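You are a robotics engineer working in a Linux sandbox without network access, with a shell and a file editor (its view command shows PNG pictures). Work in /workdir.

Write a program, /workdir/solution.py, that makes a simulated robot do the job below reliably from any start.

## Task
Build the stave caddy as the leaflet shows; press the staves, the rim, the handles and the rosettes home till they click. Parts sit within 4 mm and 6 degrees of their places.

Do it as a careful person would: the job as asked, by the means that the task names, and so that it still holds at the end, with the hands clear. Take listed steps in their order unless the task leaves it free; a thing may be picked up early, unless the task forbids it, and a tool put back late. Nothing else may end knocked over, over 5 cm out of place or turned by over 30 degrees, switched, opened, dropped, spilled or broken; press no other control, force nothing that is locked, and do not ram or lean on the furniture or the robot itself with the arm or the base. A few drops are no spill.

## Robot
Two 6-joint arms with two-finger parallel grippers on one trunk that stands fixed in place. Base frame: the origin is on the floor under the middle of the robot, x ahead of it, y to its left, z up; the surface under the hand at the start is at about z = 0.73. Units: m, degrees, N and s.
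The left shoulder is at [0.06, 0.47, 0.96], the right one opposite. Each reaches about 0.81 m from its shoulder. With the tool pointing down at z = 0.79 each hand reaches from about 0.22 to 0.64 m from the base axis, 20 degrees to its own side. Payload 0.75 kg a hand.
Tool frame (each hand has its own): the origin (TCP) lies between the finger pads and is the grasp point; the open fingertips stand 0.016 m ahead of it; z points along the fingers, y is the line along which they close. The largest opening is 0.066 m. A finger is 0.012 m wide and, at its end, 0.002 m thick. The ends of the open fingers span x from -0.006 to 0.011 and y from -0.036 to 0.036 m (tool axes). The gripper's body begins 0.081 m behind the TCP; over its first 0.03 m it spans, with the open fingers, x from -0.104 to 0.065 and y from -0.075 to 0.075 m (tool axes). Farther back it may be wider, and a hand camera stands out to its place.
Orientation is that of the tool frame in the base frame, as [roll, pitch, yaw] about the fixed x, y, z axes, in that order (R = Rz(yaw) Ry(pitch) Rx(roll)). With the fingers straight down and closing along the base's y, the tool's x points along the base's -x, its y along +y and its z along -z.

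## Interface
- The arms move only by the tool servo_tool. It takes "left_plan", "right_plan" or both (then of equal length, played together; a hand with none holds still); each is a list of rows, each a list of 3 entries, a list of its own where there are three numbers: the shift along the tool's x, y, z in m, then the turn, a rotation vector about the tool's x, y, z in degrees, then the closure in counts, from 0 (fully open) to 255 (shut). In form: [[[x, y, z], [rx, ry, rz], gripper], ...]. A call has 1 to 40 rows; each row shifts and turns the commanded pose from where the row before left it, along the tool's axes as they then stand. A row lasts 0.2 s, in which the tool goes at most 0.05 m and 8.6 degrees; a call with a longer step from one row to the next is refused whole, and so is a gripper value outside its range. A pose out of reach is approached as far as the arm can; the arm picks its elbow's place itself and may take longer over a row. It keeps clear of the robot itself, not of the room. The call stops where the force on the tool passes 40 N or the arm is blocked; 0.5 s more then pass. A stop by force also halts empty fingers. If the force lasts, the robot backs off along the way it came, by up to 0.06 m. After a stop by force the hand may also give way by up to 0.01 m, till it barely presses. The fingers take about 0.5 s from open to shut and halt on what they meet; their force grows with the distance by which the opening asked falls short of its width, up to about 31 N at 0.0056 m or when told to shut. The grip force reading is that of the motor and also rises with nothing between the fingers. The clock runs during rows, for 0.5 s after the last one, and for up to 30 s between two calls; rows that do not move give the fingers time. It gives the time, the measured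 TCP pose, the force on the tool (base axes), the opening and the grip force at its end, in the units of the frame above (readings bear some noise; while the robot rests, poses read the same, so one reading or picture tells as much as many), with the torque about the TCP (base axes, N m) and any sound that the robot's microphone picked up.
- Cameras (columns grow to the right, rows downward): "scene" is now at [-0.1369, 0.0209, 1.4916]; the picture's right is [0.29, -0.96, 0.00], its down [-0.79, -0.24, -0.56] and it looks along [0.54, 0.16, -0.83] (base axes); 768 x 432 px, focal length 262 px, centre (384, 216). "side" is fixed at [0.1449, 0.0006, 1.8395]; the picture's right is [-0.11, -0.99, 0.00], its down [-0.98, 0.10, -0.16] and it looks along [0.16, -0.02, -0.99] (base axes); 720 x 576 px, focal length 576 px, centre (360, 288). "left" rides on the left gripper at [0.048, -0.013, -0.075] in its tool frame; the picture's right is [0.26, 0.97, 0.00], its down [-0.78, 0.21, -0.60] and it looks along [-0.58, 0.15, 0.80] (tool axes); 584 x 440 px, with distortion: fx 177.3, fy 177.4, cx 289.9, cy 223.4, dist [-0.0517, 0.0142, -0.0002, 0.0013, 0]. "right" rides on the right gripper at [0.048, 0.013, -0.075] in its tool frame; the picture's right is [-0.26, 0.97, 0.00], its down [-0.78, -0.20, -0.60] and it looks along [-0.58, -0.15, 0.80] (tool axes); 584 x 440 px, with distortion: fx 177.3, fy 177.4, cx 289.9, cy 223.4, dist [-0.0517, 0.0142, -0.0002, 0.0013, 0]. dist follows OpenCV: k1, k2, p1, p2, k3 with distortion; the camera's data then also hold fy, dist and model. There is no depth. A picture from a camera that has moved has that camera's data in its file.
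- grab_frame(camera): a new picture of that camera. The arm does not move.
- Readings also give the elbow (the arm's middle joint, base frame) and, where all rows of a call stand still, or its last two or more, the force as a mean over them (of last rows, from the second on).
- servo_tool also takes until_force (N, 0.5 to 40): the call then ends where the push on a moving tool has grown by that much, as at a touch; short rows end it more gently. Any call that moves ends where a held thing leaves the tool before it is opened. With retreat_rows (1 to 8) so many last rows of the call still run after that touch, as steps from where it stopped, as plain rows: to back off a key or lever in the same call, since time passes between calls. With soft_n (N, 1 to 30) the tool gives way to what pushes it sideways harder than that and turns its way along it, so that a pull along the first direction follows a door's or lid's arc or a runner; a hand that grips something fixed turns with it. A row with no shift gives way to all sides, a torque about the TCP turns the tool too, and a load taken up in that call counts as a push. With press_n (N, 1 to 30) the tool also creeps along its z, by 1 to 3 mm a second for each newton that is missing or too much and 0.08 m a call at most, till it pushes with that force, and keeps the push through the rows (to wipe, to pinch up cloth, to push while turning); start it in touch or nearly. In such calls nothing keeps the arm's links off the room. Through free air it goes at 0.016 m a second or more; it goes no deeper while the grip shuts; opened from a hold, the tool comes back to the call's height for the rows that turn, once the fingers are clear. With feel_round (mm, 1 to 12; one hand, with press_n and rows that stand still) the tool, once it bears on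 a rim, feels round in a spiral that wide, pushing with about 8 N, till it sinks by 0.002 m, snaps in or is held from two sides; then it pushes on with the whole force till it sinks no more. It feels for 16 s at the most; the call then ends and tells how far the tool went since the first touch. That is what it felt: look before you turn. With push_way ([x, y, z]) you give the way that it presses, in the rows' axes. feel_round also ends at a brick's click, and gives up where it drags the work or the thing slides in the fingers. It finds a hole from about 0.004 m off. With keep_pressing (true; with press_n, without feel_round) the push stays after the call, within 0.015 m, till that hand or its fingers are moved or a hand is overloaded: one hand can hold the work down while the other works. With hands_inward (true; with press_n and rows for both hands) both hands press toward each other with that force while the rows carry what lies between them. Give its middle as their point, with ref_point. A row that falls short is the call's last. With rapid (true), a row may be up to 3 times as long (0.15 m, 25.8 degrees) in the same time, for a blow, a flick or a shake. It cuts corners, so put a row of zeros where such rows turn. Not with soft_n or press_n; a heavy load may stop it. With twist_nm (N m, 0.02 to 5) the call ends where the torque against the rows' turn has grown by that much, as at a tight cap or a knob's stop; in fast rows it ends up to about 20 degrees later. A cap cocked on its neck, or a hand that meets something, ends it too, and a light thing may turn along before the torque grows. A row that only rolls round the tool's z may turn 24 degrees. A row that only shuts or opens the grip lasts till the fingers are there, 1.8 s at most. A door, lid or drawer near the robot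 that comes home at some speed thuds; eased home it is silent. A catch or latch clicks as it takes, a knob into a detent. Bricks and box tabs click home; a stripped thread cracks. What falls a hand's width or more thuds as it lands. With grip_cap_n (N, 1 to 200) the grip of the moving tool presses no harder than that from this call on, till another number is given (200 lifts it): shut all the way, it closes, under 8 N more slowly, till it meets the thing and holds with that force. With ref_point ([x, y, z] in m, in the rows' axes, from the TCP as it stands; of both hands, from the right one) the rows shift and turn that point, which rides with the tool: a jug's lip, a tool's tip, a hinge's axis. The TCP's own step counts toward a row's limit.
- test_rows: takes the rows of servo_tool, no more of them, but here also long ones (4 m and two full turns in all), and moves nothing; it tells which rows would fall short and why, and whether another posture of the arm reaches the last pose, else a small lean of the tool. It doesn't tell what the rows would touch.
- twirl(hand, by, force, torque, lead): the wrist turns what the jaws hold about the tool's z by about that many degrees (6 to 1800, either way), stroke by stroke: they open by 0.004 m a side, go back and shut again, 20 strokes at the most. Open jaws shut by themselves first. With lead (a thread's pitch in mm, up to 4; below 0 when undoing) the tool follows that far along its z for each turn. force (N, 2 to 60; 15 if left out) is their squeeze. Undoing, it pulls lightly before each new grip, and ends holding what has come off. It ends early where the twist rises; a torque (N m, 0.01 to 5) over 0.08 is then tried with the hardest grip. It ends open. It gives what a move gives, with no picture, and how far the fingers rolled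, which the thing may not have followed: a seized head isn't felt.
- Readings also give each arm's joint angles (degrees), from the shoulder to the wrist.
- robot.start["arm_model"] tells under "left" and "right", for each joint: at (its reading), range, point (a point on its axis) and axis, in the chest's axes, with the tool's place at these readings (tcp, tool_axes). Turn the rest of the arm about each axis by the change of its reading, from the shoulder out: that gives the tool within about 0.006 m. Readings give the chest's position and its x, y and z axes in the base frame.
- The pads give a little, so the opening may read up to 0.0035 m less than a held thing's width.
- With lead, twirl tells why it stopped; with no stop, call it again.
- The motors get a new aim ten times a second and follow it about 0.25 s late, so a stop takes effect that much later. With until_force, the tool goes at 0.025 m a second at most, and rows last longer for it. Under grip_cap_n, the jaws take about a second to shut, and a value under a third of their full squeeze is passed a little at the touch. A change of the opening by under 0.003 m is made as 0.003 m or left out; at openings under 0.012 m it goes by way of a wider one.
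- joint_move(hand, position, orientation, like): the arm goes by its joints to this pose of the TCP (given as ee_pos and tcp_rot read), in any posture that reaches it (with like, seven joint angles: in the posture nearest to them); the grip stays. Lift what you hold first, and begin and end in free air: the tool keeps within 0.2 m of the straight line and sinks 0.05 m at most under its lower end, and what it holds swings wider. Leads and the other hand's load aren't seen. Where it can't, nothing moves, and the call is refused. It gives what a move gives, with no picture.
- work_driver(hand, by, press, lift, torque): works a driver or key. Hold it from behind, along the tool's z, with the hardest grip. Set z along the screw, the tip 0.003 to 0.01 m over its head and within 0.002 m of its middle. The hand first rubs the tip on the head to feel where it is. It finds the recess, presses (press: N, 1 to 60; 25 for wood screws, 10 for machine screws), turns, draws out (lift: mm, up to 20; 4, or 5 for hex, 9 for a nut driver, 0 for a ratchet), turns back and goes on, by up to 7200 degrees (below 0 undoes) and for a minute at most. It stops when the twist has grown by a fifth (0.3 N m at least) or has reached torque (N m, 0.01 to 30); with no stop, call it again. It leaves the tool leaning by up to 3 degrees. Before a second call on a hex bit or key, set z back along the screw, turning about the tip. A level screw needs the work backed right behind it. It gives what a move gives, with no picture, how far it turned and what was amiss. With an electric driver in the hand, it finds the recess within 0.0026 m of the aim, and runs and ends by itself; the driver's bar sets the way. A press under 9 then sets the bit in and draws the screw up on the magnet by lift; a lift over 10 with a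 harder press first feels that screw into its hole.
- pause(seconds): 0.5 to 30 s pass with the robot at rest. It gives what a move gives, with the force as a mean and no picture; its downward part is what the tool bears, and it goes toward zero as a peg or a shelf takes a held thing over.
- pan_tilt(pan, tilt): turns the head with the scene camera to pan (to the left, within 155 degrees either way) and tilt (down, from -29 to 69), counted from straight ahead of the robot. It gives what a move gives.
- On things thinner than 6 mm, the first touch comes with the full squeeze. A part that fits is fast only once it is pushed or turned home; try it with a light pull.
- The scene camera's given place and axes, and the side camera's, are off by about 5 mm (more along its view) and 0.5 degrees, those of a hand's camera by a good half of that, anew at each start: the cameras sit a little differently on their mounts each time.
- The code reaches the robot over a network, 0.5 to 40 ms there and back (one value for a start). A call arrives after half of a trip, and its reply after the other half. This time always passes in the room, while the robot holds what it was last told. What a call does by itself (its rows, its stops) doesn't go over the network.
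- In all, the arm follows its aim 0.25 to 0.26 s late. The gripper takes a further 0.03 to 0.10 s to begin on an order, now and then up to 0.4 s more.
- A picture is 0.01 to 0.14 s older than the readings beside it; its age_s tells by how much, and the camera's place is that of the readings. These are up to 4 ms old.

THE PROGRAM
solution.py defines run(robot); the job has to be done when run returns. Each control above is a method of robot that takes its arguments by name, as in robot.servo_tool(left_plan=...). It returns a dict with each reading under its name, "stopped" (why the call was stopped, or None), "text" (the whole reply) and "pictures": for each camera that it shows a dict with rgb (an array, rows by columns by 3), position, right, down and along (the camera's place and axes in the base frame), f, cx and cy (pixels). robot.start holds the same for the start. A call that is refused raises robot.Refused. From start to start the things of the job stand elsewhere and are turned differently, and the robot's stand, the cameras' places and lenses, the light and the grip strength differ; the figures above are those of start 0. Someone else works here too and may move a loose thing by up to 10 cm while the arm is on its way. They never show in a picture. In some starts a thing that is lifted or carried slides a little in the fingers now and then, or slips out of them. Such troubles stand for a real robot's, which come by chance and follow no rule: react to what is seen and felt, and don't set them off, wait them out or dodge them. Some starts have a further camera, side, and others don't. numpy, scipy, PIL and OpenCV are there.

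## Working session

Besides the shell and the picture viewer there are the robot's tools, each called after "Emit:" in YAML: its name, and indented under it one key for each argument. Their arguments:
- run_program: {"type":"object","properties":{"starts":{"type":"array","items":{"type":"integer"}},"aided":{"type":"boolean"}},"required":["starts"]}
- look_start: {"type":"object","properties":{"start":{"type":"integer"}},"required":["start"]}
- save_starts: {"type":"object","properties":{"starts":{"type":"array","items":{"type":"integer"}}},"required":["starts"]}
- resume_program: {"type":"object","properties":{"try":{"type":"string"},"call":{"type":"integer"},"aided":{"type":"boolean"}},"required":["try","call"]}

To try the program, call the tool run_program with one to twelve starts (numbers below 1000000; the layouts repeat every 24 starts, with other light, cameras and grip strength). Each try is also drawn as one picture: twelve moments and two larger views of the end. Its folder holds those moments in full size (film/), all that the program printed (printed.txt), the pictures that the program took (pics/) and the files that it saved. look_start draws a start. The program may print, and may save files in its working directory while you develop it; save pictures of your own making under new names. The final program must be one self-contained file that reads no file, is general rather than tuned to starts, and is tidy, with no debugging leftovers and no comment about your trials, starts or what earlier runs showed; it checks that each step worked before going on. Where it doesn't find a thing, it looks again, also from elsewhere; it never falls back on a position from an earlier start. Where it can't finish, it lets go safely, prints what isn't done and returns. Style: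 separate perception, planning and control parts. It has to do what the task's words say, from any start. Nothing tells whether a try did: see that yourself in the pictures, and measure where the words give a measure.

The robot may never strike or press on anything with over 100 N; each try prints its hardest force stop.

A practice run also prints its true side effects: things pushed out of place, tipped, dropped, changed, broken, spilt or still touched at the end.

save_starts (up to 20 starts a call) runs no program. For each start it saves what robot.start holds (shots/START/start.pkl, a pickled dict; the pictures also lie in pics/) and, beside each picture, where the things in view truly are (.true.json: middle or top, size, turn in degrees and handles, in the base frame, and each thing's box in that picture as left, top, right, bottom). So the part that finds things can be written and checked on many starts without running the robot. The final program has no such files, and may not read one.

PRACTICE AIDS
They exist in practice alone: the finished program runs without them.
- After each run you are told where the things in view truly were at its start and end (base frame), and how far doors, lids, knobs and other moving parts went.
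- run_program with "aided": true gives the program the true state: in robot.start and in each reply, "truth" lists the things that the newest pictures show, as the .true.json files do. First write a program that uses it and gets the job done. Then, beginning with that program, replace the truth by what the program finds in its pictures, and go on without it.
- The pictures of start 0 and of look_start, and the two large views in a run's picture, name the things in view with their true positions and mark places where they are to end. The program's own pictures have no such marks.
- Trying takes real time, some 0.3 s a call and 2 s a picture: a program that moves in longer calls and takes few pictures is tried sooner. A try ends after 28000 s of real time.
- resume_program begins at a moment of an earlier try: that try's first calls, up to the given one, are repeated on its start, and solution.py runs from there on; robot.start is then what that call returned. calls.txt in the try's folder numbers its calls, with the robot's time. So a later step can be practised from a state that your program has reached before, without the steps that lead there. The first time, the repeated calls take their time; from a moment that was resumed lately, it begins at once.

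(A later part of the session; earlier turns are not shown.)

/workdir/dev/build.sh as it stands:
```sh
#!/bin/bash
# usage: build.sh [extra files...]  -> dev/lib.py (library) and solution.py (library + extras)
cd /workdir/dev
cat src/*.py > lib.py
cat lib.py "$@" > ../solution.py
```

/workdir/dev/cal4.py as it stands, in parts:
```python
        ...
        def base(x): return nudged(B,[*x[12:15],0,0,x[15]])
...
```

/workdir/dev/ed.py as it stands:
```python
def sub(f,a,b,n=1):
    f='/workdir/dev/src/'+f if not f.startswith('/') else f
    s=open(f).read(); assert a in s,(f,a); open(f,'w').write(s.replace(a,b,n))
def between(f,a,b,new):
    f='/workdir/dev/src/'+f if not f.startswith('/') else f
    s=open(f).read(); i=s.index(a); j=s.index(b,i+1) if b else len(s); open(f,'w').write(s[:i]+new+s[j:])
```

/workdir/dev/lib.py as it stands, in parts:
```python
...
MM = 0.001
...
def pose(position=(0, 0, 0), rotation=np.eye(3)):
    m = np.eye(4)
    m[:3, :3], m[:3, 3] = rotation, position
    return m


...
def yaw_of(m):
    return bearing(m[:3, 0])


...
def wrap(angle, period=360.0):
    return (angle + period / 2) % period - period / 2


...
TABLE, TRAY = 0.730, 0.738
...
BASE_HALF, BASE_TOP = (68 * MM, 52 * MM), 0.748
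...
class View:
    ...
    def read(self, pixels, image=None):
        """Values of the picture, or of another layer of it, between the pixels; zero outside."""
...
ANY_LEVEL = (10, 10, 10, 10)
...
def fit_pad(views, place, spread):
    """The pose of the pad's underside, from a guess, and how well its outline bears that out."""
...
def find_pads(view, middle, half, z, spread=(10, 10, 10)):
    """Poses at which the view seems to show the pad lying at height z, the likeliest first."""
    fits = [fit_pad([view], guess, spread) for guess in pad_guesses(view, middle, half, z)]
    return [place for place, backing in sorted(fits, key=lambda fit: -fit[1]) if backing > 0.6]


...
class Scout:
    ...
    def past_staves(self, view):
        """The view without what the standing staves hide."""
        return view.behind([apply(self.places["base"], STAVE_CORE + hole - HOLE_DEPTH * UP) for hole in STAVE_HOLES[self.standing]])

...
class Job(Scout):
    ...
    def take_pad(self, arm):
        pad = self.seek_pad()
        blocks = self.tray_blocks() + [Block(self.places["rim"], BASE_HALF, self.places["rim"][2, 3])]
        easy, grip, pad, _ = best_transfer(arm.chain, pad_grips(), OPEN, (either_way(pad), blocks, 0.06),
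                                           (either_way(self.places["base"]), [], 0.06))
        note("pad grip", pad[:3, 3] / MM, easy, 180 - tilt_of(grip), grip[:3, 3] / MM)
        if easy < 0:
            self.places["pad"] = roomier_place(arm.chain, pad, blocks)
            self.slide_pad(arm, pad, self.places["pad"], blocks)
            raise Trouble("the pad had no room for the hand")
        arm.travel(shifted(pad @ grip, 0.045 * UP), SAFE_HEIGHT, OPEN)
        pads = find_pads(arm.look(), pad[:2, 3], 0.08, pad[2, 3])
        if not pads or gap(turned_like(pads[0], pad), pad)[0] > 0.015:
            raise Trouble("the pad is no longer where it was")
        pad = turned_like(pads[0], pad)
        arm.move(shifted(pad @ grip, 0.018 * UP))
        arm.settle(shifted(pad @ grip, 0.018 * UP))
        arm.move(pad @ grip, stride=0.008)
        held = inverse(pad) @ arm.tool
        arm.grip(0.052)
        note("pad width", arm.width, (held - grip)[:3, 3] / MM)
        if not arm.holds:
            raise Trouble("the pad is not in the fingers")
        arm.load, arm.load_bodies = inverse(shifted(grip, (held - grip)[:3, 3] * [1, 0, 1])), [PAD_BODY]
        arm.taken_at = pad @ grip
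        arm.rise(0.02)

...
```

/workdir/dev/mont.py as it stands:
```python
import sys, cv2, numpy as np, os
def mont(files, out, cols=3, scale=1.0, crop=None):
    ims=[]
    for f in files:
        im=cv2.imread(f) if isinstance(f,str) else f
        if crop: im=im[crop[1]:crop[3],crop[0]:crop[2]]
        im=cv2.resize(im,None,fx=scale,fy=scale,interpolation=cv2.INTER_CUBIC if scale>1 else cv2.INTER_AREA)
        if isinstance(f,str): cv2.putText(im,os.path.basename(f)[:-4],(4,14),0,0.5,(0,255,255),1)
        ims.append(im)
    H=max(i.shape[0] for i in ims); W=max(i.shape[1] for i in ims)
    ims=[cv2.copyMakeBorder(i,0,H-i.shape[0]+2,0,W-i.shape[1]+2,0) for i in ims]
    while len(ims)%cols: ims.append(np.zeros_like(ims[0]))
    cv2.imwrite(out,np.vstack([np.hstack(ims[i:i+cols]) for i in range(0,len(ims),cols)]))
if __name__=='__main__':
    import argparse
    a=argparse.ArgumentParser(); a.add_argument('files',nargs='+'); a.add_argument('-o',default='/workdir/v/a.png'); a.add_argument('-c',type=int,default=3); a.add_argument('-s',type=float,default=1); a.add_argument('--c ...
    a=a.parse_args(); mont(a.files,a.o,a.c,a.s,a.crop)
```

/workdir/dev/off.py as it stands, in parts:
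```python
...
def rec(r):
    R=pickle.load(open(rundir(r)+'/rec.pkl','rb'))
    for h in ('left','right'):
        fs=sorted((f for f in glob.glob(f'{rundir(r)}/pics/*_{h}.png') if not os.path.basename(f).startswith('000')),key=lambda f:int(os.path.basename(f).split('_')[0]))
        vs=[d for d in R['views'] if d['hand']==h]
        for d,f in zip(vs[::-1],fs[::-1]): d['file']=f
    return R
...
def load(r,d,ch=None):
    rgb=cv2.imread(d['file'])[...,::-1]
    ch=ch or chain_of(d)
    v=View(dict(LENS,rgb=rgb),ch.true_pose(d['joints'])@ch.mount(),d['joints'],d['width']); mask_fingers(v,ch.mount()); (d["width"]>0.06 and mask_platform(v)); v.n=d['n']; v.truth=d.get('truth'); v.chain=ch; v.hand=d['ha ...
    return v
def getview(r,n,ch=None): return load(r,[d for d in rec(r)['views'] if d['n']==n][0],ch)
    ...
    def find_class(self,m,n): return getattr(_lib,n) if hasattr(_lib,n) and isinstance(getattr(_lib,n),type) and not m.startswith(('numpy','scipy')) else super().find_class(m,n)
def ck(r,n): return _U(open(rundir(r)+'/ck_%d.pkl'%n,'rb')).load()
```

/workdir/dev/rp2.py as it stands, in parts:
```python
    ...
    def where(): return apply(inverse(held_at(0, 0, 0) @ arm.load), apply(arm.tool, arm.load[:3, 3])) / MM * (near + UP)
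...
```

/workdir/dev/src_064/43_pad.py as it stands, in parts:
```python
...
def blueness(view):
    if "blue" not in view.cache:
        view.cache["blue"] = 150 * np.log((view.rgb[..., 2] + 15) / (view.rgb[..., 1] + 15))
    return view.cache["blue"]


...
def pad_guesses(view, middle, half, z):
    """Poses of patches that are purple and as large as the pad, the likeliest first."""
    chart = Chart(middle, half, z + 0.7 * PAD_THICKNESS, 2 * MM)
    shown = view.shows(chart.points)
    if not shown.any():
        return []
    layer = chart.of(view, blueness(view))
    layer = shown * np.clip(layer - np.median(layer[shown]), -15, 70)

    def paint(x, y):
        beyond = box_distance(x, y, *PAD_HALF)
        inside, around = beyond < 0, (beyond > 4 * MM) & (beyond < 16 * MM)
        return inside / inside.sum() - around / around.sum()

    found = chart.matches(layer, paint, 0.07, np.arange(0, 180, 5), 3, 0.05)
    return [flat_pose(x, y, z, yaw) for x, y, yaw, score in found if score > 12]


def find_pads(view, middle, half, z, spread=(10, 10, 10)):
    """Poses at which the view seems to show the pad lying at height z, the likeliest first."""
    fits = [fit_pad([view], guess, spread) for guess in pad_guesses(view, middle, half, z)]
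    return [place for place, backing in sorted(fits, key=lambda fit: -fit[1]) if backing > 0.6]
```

```bash
cd /workdir/dev; ls -t *.py | head -8; cat q10.py; echo ------; cat q9.py; ls ../runs | sed 's/_start.*//' | uniq -c | awk '$1>5' | tr '\n' ' '; grep -n -m40 "" ../runs/064_start59/log.txt | cut -c1-160
```

```text
q10.py
q9.py
off.py
lib.py
ckname.py
rp2.py
q8.py
rp.py
from off import *
for n in (74,76,78,85,87,89,96,98,100):
    v=getview('064_start59',n); res=[]
    for z in (748,738,728,718):
        for g in pad_guesses(v,(0.22,-0.4),0.08,z/1000)[:1]:
            x,k=fit_pad([v],g,ANY_LEVEL); res.append((x[:3,3]*1000).round().tolist()+[round(float(k),2)])
    print(n,(v.eye*1000).round(),v.joints.round(),res)
for d in rec('064_start59')['views'][:40]:
    if d['hand']=='right' and d['n']<74:
        v=load('064_start59',d); s=sight_plates(v,0.75)
        print(d['n'],v.joints.round(),{k:((p.plate[:3,3]*1000).round(1),round(float(tilt_of(p.plate)),1)) for k,p in s.items()})
------
from off import *
ims=[]
def outl(pad,eye):
    points, normals = apply(pad, PAD_CORE[0]), PAD_CORE[1] @ pad[:3, :3].T
    far = ((eye - points) * normals).sum(1) < 0
    points[:, 2] += np.where(far, PAD_THICKNESS - PAD_ROUNDING, PAD_ROUNDING)
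    return points + PAD_ROUNDING * unit(np.cross(np.cross(UP, normals), eye - points))
for r,n,c,z in [('064_start59',n,(0.22,-0.4),TRAY) for n in (76,78,89)]+[('064_start53',n,(0.355,-0.035),BASE_TOP) for n in (121,188)]:
    v=getview(r,n); g=(pad_guesses(v,c,0.08,z) or [ck(r,188).places["base"]])[0]
    a=fit_pad([v],g,(10,10,10)); b=fit_pad([v],g,ANY_LEVEL)
    print(n,g[:3,3]*1000,yaw_of(g),[(x[:3,3]*1000,round(yaw_of(x),1),round(k,2)) for x,k in (a,b)])
    im=draw(v,outl(g,v.eye),3,(0,0,255)); im=draw(v,outl(a[0],v.eye),3,(0,255,0),im,2)
    u=(v.project(a[0][:3,3])*3).astype(int); y0=max(u[1]-250,0); ims.append(im[y0:y0+520,u[0]-260:u[0]+260])
mont(ims,'/workdir/v/a.png',3,1)
      6 008       6 035       8 040      10 043      10 046      12 050       8 063      12 064 1:[51] rack [ 0.46 -0.29] [0.28 0.38 0.14 0.2  0.26 0.5  0.46 0.24 0.15 0.17]
2:[51] spot [ 0.31 -0.02] [ 0.4  -0.02]
3:[53] caddy [-0.36  1.27 -0.  ] 0.083 [1.] [1. 1. 1. 1. 1. 1. 1. 1. 1. 1.]
4:[53] base [ 0.36 -0.01] -159.459
5:[53] haul right 0.057 0.418 139.0
6:[61] depth 6.656
7:[70] caddy [-0.67 -3.58 -0.  ] 2.04 [1.] [1. 1. 1. 1. 1. 1. 1. 1. 1. 1.]
8:[70] base [ 0.31 -0.02] 170.321
9:[70] checkpoint centred
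10:[72] caddy [-0.14  1.69 -0.  ] -0.085 [1.] [1. 1. 1. 1. 1. 1. 1. 1. 1. 1.]
11:[76] pad grip [ 225.09 -397.25  721.89] 0.682 24.0 [13.27  0.   20.61]
12:[78] TROUBLE the pad is no longer where it was
13:[81] checkpoint trouble
14:[83] caddy [ 0.07 -1.76 -0.  ] 0.025 [1.] [1. 1. 1. 1. 1. 1. 1. 1. 1. 1.]
15:[83] pad on base [ 0.48 -2.42  0.  ] 1.82 [0.08]
16:[87] pad grip [ 221.56 -399.44  736.49] 0.77 24.0 [ 1.27  0.   20.61]
17:[89] TROUBLE the pad is no longer where it was
18:[92] checkpoint trouble
19:[94] caddy [-0.9   3.77  0.  ] 0.015 [1.] [1. 1. 1. 1. 1. 1. 1. 1. 1. 1.]
20:[94] pad on base [-0.13 -2.68  0.  ] 1.729 [0.06]
21:[98] pad grip [ 220.4  -400.17  737.22] 0.801 24.0 [ 1.27  0.   20.61]
22:[100] TROUBLE the pad is no longer where it was
23:[103] checkpoint trouble
24:[105] caddy [ 1.03 -1.96 -0.  ] -0.025 [1.] [1. 1. 1. 1. 1. 1. 1. 1. 1. 1.]
25:[105] pad on base [ 3.14 -2.72  0.  ] 0.783 [0.1]
26:[109] pad grip [ 220.29 -399.09  741.97] 0.801 24.0 [ 1.27  0.   20.61]
27:[111] TROUBLE the pad is no longer where it was
28:[114] checkpoint trouble
29:[116] caddy [-0.22 -1.91 -0.  ] 0.086 [1.] [1. 1. 1. 1. 1. 1. 1. 1. 1. 1.]
30:[116] pad on base [-0.17 -2.2   0.  ] 2.054 [0.11]
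31:[120] pad grip [ 220.78 -399.56  737.69] 0.802 24.0 [ 1.27  0.   20.61]
32:[122] TROUBLE the pad is no longer where it was
33:[125] checkpoint trouble
34:[127] caddy [-0.73  3.69 -0.  ] -0.045 [1.] [1. 1. 1. 1. 1. 1. 1. 1. 1. 1.]
35:[127] pad on base [ 0.37 -2.46  0.  ] 2.808 [0.1]
36:[131] pad grip [ 220.44 -400.18  736.62] 0.787 24.0 [ 1.27  0.   20.61]
37:[133] TROUBLE the pad is no longer where it was
38:[136] checkpoint trouble
39:[138] caddy [ 0.99 -1.79 -0.  ] -0.073 [1.] [1. 1. 1. 1. 1. 1. 1. 1. 1. 1.]
40:[138] pad on base [-0.36 -1.97  0.  ] 1.406 [0.1]
```

```bash
cd /workdir/dev; cat > q11.py <<'E'
from off import *
import lib,re,sys
cases=[]
for r in sorted(glob.glob('/workdir/runs/0[456][0346]_start*')):
    if not re.search(r'/(043|046|050|064)_',r) or not os.path.exists(r+'/rec.pkl'): continue
    L=open(r+'/log.txt').read().split('\n')
    n=lambda l:int(l[1:l.index(']')])
    g=[l for l in L if 'pad grip' in l]
    if not g: continue
    w=[l for l in L if 'pad width' in l]
    p=np.array([float(x) for x in g[0].split('pad grip [')[1].split(']')[0].split()])/1000
    ds=[d for d in rec(r)['views'] if d['hand']=='right']
    before=[d for d in ds if d['n']<=n(g[0])][-2:]; after=[d for d in ds if d['n']>n(g[0])][:1]
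    cases.append((r,p,before+after))
pickle.dump(cases,open('q11.pkl','wb')); print(len(cases))
E
./py q11.py
cat > q12.py <<'E'
from off import *
import lib,sys
cases=pickle.load(open('q11.pkl','rb'))
for r,p,ds in cases:
    out=[]
    for k,d in enumerate(ds):
        v=load(r,d); t=time.time()
        fs=find_pads(v,p[:2],0.25 if k==0 else 0.1,TRAY,ANY_LEVEL)
        if fs:
            x,s=fit_pad([v],fs[0],(1,1,1,1)); out.append('%5.1f %5.1f z%5.1f %6.1f s%.2f n%d'%(*(fs[0][:2,3]-p[:2])*1000,fs[0][2,3]*1000,wrap(yaw_of(fs[0]),180),s,len(fs)))
        else: out.append('-'*35)
    print(r[-11:],' | '.join(out),'%.2f'%(time.time()-t))
E
./py q12.py
```

```text
43
/043_start0  -0.1   0.1 z739.3  -89.8 s1.00 n1 |   0.1  -0.1 z739.0  -89.9 s1.00 n1 |   0.1  -0.4 z739.3  -89.8 s1.00 n1 0.09
043_start12  -0.2   0.2 z737.9   25.1 s0.91 n1 |   0.2  -0.2 z738.4   25.1 s0.94 n1 |  -0.0  -0.2 z737.1   24.8 s0.87 n1 0.09
043_start16   0.2   0.2 z738.2  -53.7 s0.97 n1 |  -0.3  -0.3 z738.4  -54.1 s1.00 n1 |   0.4  -0.4 z737.4  -53.9 s0.94 n1 0.08
043_start18   0.2   0.2 z736.2  -85.1 s1.00 n1 |  -0.2  -0.2 z735.8  -85.1 s1.00 n1 |  -0.5   0.8 z736.6  -84.9 s0.84 n1 0.09
/043_start2  -0.2  -0.1 z736.7  -86.9 s1.00 n1 |   0.1   0.0 z737.2  -86.9 s1.00 n1 |   0.3  -0.6 z737.6  -86.9 s0.86 n1 0.09
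043_start22  -0.1   0.2 z739.8  -86.2 s0.84 n1 |   0.0  -0.2 z738.7  -86.3 s0.82 n1 |   0.4  -0.6 z738.8  -86.5 s0.82 n1 0.09
/043_start3   0.1  -0.0 z736.8   51.4 s0.94 n1 |  -0.1   0.0 z736.2   51.2 s0.96 n1 |  -0.0   0.7 z736.2   51.5 s0.96 n1 0.08
/043_start4   0.2   0.1 z736.6   45.3 s1.00 n1 |  -0.2  -0.2 z737.4   45.6 s1.00 n1 |  -0.2   0.3 z736.4   45.6 s0.99 n1 0.08
/043_start7   0.2   0.0 z738.6  -83.7 s1.00 n1 |  -0.1  -0.0 z738.0  -83.7 s1.00 n1 |   0.2  -0.3 z737.8  -83.9 s1.00 n1 0.09
046_start25  -0.4   0.1 z743.0   23.3 s0.94 n1 | ----------------------------------- |  -0.3   0.3 z739.0   23.4 s0.79 n1 0.08
046_start26  -0.3   0.3 z736.9  -86.9 s0.99 n1 |   0.1  -0.4 z737.8  -87.0 s1.00 n1 |   0.3  -0.5 z737.9  -86.7 s0.85 n1 0.08
046_start28   0.3  -0.2 z737.0   45.5 s1.00 n1 |  -0.2   0.1 z737.1   45.4 s1.00 n1 |   0.2   0.1 z736.5   45.6 s0.97 n1 0.08
046_start30   0.1  -0.1 z738.6   89.4 s0.94 n1 |  -0.1   0.0 z738.4   89.3 s0.97 n1 |   0.0  -0.0 z737.7   89.3 s0.97 n1 0.09
046_start31   0.1   0.0 z738.6  -83.4 s1.00 n1 |  -0.2  -0.1 z738.3  -83.6 s1.00 n1 |   0.1  -0.1 z738.0  -83.7 s1.00 n1 0.08
046_start34   0.1   0.2 z738.9  -87.0 s1.00 n1 |  -0.0  -0.2 z738.2  -87.2 s1.00 n1 |  -0.3  -0.6 z737.7  -87.0 s0.88 n1 0.07
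046_start36  -0.2   0.1 z737.2   25.3 s0.93 n1 |   0.2  -0.1 z737.4   25.4 s0.94 n1 |  -0.3  -0.2 z736.8   25.6 s0.88 n1 0.07
046_start38  -0.2  -0.2 z737.2   74.8 s0.80 n1 |   0.2   0.1 z737.6   75.0 s0.87 n1 |  -0.4  -0.5 z738.4   74.1 s0.88 n1 0.08
046_start41  -0.1   0.0 z738.8   88.7 s0.87 n1 |   0.3  -0.1 z737.3   88.7 s0.90 n1 | ----------------------------------- 0.00
046_start46  -0.1   0.2 z738.6  -86.3 s0.95 n1 |   0.1  -0.3 z738.1  -86.2 s0.93 n1 |   0.1  -0.8 z738.5  -86.2 s0.86 n1 0.07
050_start24   0.2  -0.1 z740.6  -89.7 s0.97 n1 |  -0.0   0.2 z739.5  -89.8 s1.00 n1 |  -0.5  -0.6 z739.1  -89.8 s0.96 n1 0.08
050_start27   0.1   0.0 z736.8   51.4 s0.97 n1 |  -0.2   0.0 z737.0   51.5 s0.98 n1 |  -0.0   0.5 z736.2   51.4 s0.96 n1 0.08
050_start29  -0.0   0.2 z738.9  -24.7 s0.98 n1 |  -0.0  -0.3 z739.5  -24.5 s0.94 n1 |  -0.1  -0.2 z738.4  -24.6 s1.00 n1 0.07
050_start32   0.0   0.1 z738.7   -2.6 s0.97 n1 |  -0.0  -0.2 z739.0   -3.0 s0.98 n1 |  -0.0  -0.4 z738.3   -3.0 s0.95 n1 0.08
050_start33  -0.1   0.3 z737.5   12.0 s0.87 n1 |  -0.1  -0.6 z738.7   12.0 s0.89 n1 |  -0.1  -0.4 z737.3   11.5 s0.96 n1 0.07
050_start35 ----------------------------------- | ----------------------------------- | ----------------------------------- 0.05
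050_start37   0.1  -0.1 z738.4  -88.7 s1.00 n1 |  -0.3   0.1 z738.9  -88.7 s1.00 n1 |  -0.8  -0.5 z738.2  -88.7 s1.00 n1 0.07
050_start39  -0.2   1.3 z736.3  -51.4 s0.92 n1 |  -0.0  -0.1 z737.7  -51.6 s1.00 n1 |   0.2  -0.2 z737.9  -51.4 s0.99 n1 0.09
050_start40  -0.1   0.3 z737.3  -54.0 s1.00 n1 |  -0.1  -0.3 z737.5  -54.1 s1.00 n1 |  -0.1  -0.4 z737.3  -53.9 s1.00 n1 0.08
050_start42   0.1   0.0 z736.8  -84.9 s0.99 n1 |  -0.2  -0.0 z737.2  -84.9 s0.96 n1 |  -0.5  -0.6 z737.3  -85.1 s0.81 n1 0.07
050_start43  -0.2  -0.1 z737.5   81.2 s1.00 n1 |   0.2   0.1 z737.5   81.4 s1.00 n1 |   0.2  -0.1 z737.0   81.3 s0.97 n1 0.08
050_start44   0.3   0.4 z736.8   -2.1 s0.99 n1 |  -0.2  -0.2 z736.6   -2.1 s0.91 n1 |   0.1  -0.0 z735.9   -2.1 s0.81 n1 0.08
064_start48   0.2   0.1 z740.6  -89.9 s1.00 n1 |  -0.1  -0.2 z740.0  -89.9 s1.00 n1 |  -0.1  -0.7 z739.6  -89.7 s0.90 n1 0.08
064_start50  -0.3   0.1 z737.4  -86.7 s0.86 n1 |   0.2  -0.2 z738.0  -86.7 s0.90 n1 |   0.2  -1.4 z738.3  -86.9 s0.79 n1 0.08
064_start53  -0.1   0.2 z737.7  -24.6 s0.99 n1 |   0.1  -0.2 z738.1  -24.7 s1.00 n1 |  -0.1  -0.5 z738.0  -24.6 s1.00 n1 0.07
064_start55   0.1   0.1 z737.7  -83.4 s1.00 n1 |  -0.3  -0.1 z738.1  -83.5 s1.00 n1 |  -0.1  -0.3 z737.8  -83.5 s1.00 n1 0.06
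064_start56   0.0   0.3 z738.1   -2.8 s1.00 n1 |  -0.1  -0.5 z738.5   -2.9 s1.00 n1 |   0.3  -0.4 z737.9   -3.1 s0.99 n1 0.08
064_start57   0.1   0.3 z736.8   11.9 s1.00 n1 |  -0.2  -0.2 z737.5   12.2 s0.97 n1 |   0.0  -0.1 z736.8   11.8 s0.96 n1 0.07
064_start59 ----------------------------------- | ----------------------------------- | ----------------------------------- 0.07
064_start60  -0.0   0.0 z737.0   25.4 s0.94 n1 |   0.0  -0.2 z738.3   25.6 s0.94 n1 |  -0.2  -0.4 z737.2   25.4 s0.91 n1 0.09
064_start61  -0.1   0.2 z739.1  -89.0 s0.94 n1 |   0.1  -0.1 z738.8  -89.1 s1.00 n1 |  -0.7  -0.9 z738.5  -89.0 s0.96 n1 0.08
064_start63   0.1   0.7 z737.7  -51.3 s0.97 n1 |  -0.2  -0.1 z739.2  -51.3 s1.00 n1 |   0.1   0.2 z738.8  -51.1 s0.92 n1 0.10
064_start64   0.1   0.3 z738.3  -54.1 s0.96 n1 |  -0.2  -0.3 z738.0  -54.0 s1.00 n1 |   0.3  -0.0 z737.7  -54.0 s0.94 n1 0.10
064_start65  -0.1   0.1 z739.5   89.0 s0.94 n1 |   0.1  -0.0 z738.8   88.6 s0.92 n1 | ----------------------------------- 0.00
```

```bash
cd /workdir/dev; cat > /tmp/e.py <<'E'
from ed import *
sub("43_pad.py",'''    if "blue" not in view.cache:
        view.cache["blue"] = 150 * np.log((view.rgb[..., 2] + 15) / (view.rgb[..., 1] + 15))
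''','''    """How far blue outweighs green; highlights, in which colours pale, are stretched."""
    if "blue" not in view.cache:
        level = np.log(view.rgb + 15) - 0.25 * np.log(275 - view.rgb)
        view.cache["blue"] = 110 * (level[..., 2] - level[..., 1])
''')
sub("43_pad.py",'''    layer = shown * np.clip(layer - np.median(layer[shown]), -15, 70)
''','''    layer = np.where(shown, np.clip(layer - np.median(layer[shown]), -15, 70), 8)
''')
sub("43_pad.py",'''    fits = [fit_pad([view], guess, spread) for guess in pad_guesses(view, middle, half, z)]
    return''','''    fits = [max((fit_pad([view], guess @ pose((along * MM, 0, 0)), spread) for along in (0, -6, 6)), key=lambda fit: fit[1])
            for guess in pad_guesses(view, middle, half, z)]
    return''')
E
./py /tmp/e.py; ./build.sh; ./py q12.py | grep -E "start(25|35|41|59|65|53|50|12|22|38|33)"; grep -A6 "pad grip" ../runs/064_start65/log.txt | head -12 | cut -c1-150
```

```text
043_start12  -0.3   0.1 z737.5   25.2 s0.88 n1 |   0.1  -0.2 z737.7   25.1 s0.89 n1 |   0.0  -0.3 z736.3   24.9 s0.81 n1 0.09
043_start22   0.1   0.1 z739.5  -86.2 s0.77 n1 |   0.2  -0.3 z738.7  -86.2 s0.70 n1 |   0.4  -0.6 z738.8  -86.5 s0.72 n1 0.09
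046_start25  -0.4   0.0 z742.8   23.4 s0.88 n1 |  -1.4  -0.5 z741.6   23.7 s0.93 n1 |  -0.8   0.2 z739.4   23.2 s0.83 n1 0.11
046_start38  -0.1  -0.3 z737.7   74.6 s0.72 n1 |   0.2   0.0 z737.2   74.7 s0.81 n1 |  -0.3  -0.6 z738.3   74.1 s0.78 n1 0.09
046_start41  -0.1   0.1 z738.4   88.6 s0.85 n1 |   0.1  -0.1 z737.3   88.6 s0.83 n1 | ----------------------------------- 0.00
050_start33  -0.0   0.2 z737.2   12.0 s0.80 n1 |   0.0  -0.6 z737.9   12.0 s0.82 n1 |   0.0  -0.4 z737.1   11.6 s0.80 n1 0.09
050_start35   0.1   0.1 z736.6   16.3 s0.97 n1 |  -0.1  -0.0 z737.4   16.0 s0.96 n1 |   0.5   0.1 z735.8   16.7 s0.95 n1 0.12
064_start50  -0.3   0.0 z737.2  -86.7 s0.81 n1 |   0.2  -0.3 z737.7  -86.8 s0.84 n1 |   0.3  -1.3 z737.9  -86.6 s0.71 n1 0.10
064_start53  -0.2   0.1 z737.1  -24.6 s0.99 n1 |   0.1  -0.2 z737.4  -24.7 s1.00 n1 |  -0.0  -0.6 z737.6  -24.6 s1.00 n1 0.13
064_start59  -2.2   0.6 z737.8   16.3 s0.96 n1 |  -4.5  -2.9 z736.4   16.4 s0.98 n1 |  -4.0  -1.5 z731.6   16.3 s0.87 n1 0.10
064_start65  -0.1   0.1 z739.3   89.1 s0.93 n1 |   0.2  -0.1 z738.4   88.6 s0.91 n1 | ----------------------------------- 0.00
[76] pad grip [ 232.72 -462.93  739.25] -2.79 0.0 [ 0.   0.  19.6]
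[76] slide [25.  0.  0.] 30.0 -40 0.044 163.806 0.023
[88] checkpoint trouble
[88] TROUBLE the pad had no room for the hand
[91] checkpoint trouble
[93] caddy [ 0.15 -0.33 -0.  ] -0.018 [1.] [1. 1. 1. 1. 1. 1. 1. 1. 1. 1.]
[93] pad on base [-2.08  3.15  0.  ] -0.515 [0.08]
[97] pad grip [ 249.19 -462.84  738.53] -0.55 30.0 [27.1   0.   20.38]
[97] slide [ 25. -30.   0.] 0.0 -20 0.044 172.592 0.028
[109] checkpoint trouble
[109] TROUBLE the pad had no room for the hand
[112] checkpoint trouble
```

```bash
cd /workdir/dev; sed -i 's/view.cache\["blue"\] = 110 \*/view.cache["blue"] = 140 */' src/43_pad.py; ./build.sh; cat > q13.py <<'E'
from off import *
import lib,re
def old(view):
    return 150 * np.log((view.rgb[..., 2] + 15) / (view.rgb[..., 1] + 15))
new=lib.blueness
for r in sorted(glob.glob('/workdir/runs/064_start*')+glob.glob('/workdir/runs/050_start*')):
    L=open(r+'/log.txt').read().split('\n'); n=lambda l:int(l[1:l.index(']')])
    ns=[n(l) for l in L if 'pad on base' in l and os.path.exists(r+'/ck_%d.pkl'%n(l))]
    out={0:[],1:[]}
    for k in ns:
        j=ck(r,k); v=j.past_staves(getview(r,k)); base=j.places['base']
        for i,f in enumerate((old,new)):
            lib.blueness=f
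            fits=[fit_pad([v],g,(5,5,5)) for g in [base]+pad_guesses(v,base[:2,3],0.15,BASE_TOP)]
            out[i].append((max(f[1] for f in fits),len(fits)-1))
    if ns: print(r[-11:],len(ns),*['min %.2f med %.2f guesses %d-%d'%(np.min(np.array(o)[:,0]),np.median(np.array(o)[:,0]),np.min(np.array(o)[:,1]),np.max(np.array(o)[:,1])) for o in out.values()],sep=' | ')
E
./py q13.py; ./py q12.py | grep -E "start(25|35|59|50|12|22|38|33)"
```

```text
050_start24 | 1 | min 0.72 med 0.72 guesses 3-3 | min 0.92 med 0.92 guesses 3-3
050_start27 | 1 | min 0.64 med 0.64 guesses 2-2 | min 0.78 med 0.78 guesses 3-3
050_start29 | 1 | min 0.67 med 0.67 guesses 1-1 | min 0.69 med 0.69 guesses 3-3
050_start32 | 1 | min 0.69 med 0.69 guesses 1-1 | min 0.81 med 0.81 guesses 3-3
050_start33 | 1 | min 0.75 med 0.75 guesses 3-3 | min 0.81 med 0.81 guesses 3-3
050_start35 | 1 | min 0.86 med 0.86 guesses 3-3 | min 1.00 med 1.00 guesses 3-3
050_start37 | 1 | min 0.67 med 0.67 guesses 1-1 | min 0.75 med 0.75 guesses 3-3
050_start39 | 1 | min 0.72 med 0.72 guesses 2-2 | min 0.78 med 0.78 guesses 3-3
050_start40 | 1 | min 0.75 med 0.75 guesses 2-2 | min 0.97 med 0.97 guesses 3-3
050_start42 | 1 | min 0.67 med 0.67 guesses 2-2 | min 0.83 med 0.83 guesses 3-3
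050_start43 | 1 | min 0.72 med 0.72 guesses 3-3 | min 0.72 med 0.72 guesses 3-3
050_start44 | 1 | min 0.86 med 0.86 guesses 2-2 | min 1.00 med 1.00 guesses 3-3
064_start48 | 11 | min 0.67 med 0.75 guesses 1-3 | min 0.79 med 0.89 guesses 3-3
064_start50 | 11 | min 0.64 med 0.77 guesses 2-3 | min 0.77 med 0.83 guesses 3-3
064_start53 | 11 | min 0.56 med 0.76 guesses 0-1 | min 0.64 med 0.83 guesses 1-3
064_start55 | 11 | min 0.72 med 0.83 guesses 1-3 | min 0.78 med 0.91 guesses 3-3
064_start56 | 11 | min 0.64 med 0.75 guesses 2-3 | min 0.76 med 0.85 guesses 3-3
064_start57 | 11 | min 0.74 med 0.91 guesses 1-2 | min 0.81 med 0.94 guesses 3-3
064_start60 | 11 | min 0.56 med 0.67 guesses 2-3 | min 0.56 med 0.69 guesses 3-3
064_start61 | 11 | min 0.60 med 0.69 guesses 1-3 | min 0.63 med 0.73 guesses 2-3
064_start63 | 11 | min 0.71 med 0.81 guesses 1-3 | min 0.74 med 0.84 guesses 2-3
064_start64 | 11 | min 0.69 med 0.80 guesses 1-2 | min 0.72 med 0.86 guesses 2-3
064_start65 | 11 | min 0.61 med 0.74 guesses 1-2 | min 0.72 med 0.81 guesses 3-3
043_start12  -0.3   0.1 z737.5   25.1 s0.96 n1 |   0.2  -0.3 z737.6   25.0 s0.97 n1 |   0.0  -0.3 z736.2   24.9 s0.97 n1 0.11
043_start22   0.0   0.2 z739.2  -86.3 s0.91 n1 |   0.2  -0.3 z738.3  -86.2 s0.80 n1 |   0.4  -0.6 z738.8  -86.5 s0.86 n1 0.13
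046_start25  -0.4   0.1 z742.4   23.1 s0.94 n1 |  -1.5  -0.5 z741.7   23.6 s0.96 n1 |  -0.8   0.3 z739.5   23.1 s0.80 n1 0.12
046_start38  -0.2  -0.3 z736.9   74.7 s0.85 n1 |   0.2   0.0 z737.1   74.7 s0.87 n1 |  -0.3  -0.6 z738.3   74.2 s0.88 n1 0.14
050_start33   0.0   0.2 z737.2   12.1 s0.91 n1 |   0.0  -0.6 z737.9   12.0 s0.94 n1 |   0.1  -0.3 z737.0   11.6 s0.96 n1 0.14
050_start35   0.1   0.1 z736.7   16.3 s1.00 n1 |  -0.2  -0.0 z737.6   16.0 s1.00 n1 |   0.5   0.1 z735.8   16.6 s0.99 n1 0.12
064_start50  -0.2   0.0 z737.1  -86.7 s0.92 n1 |   0.2  -0.3 z737.5  -86.7 s0.97 n1 |   0.3  -1.3 z737.8  -86.7 s0.84 n1 0.13
064_start59  -2.3   0.6 z738.4   16.3 s1.00 n1 |  -4.5  -2.9 z736.4   16.4 s1.00 n1 |  -4.1  -1.5 z731.8   16.4 s0.92 n1 0.11
```

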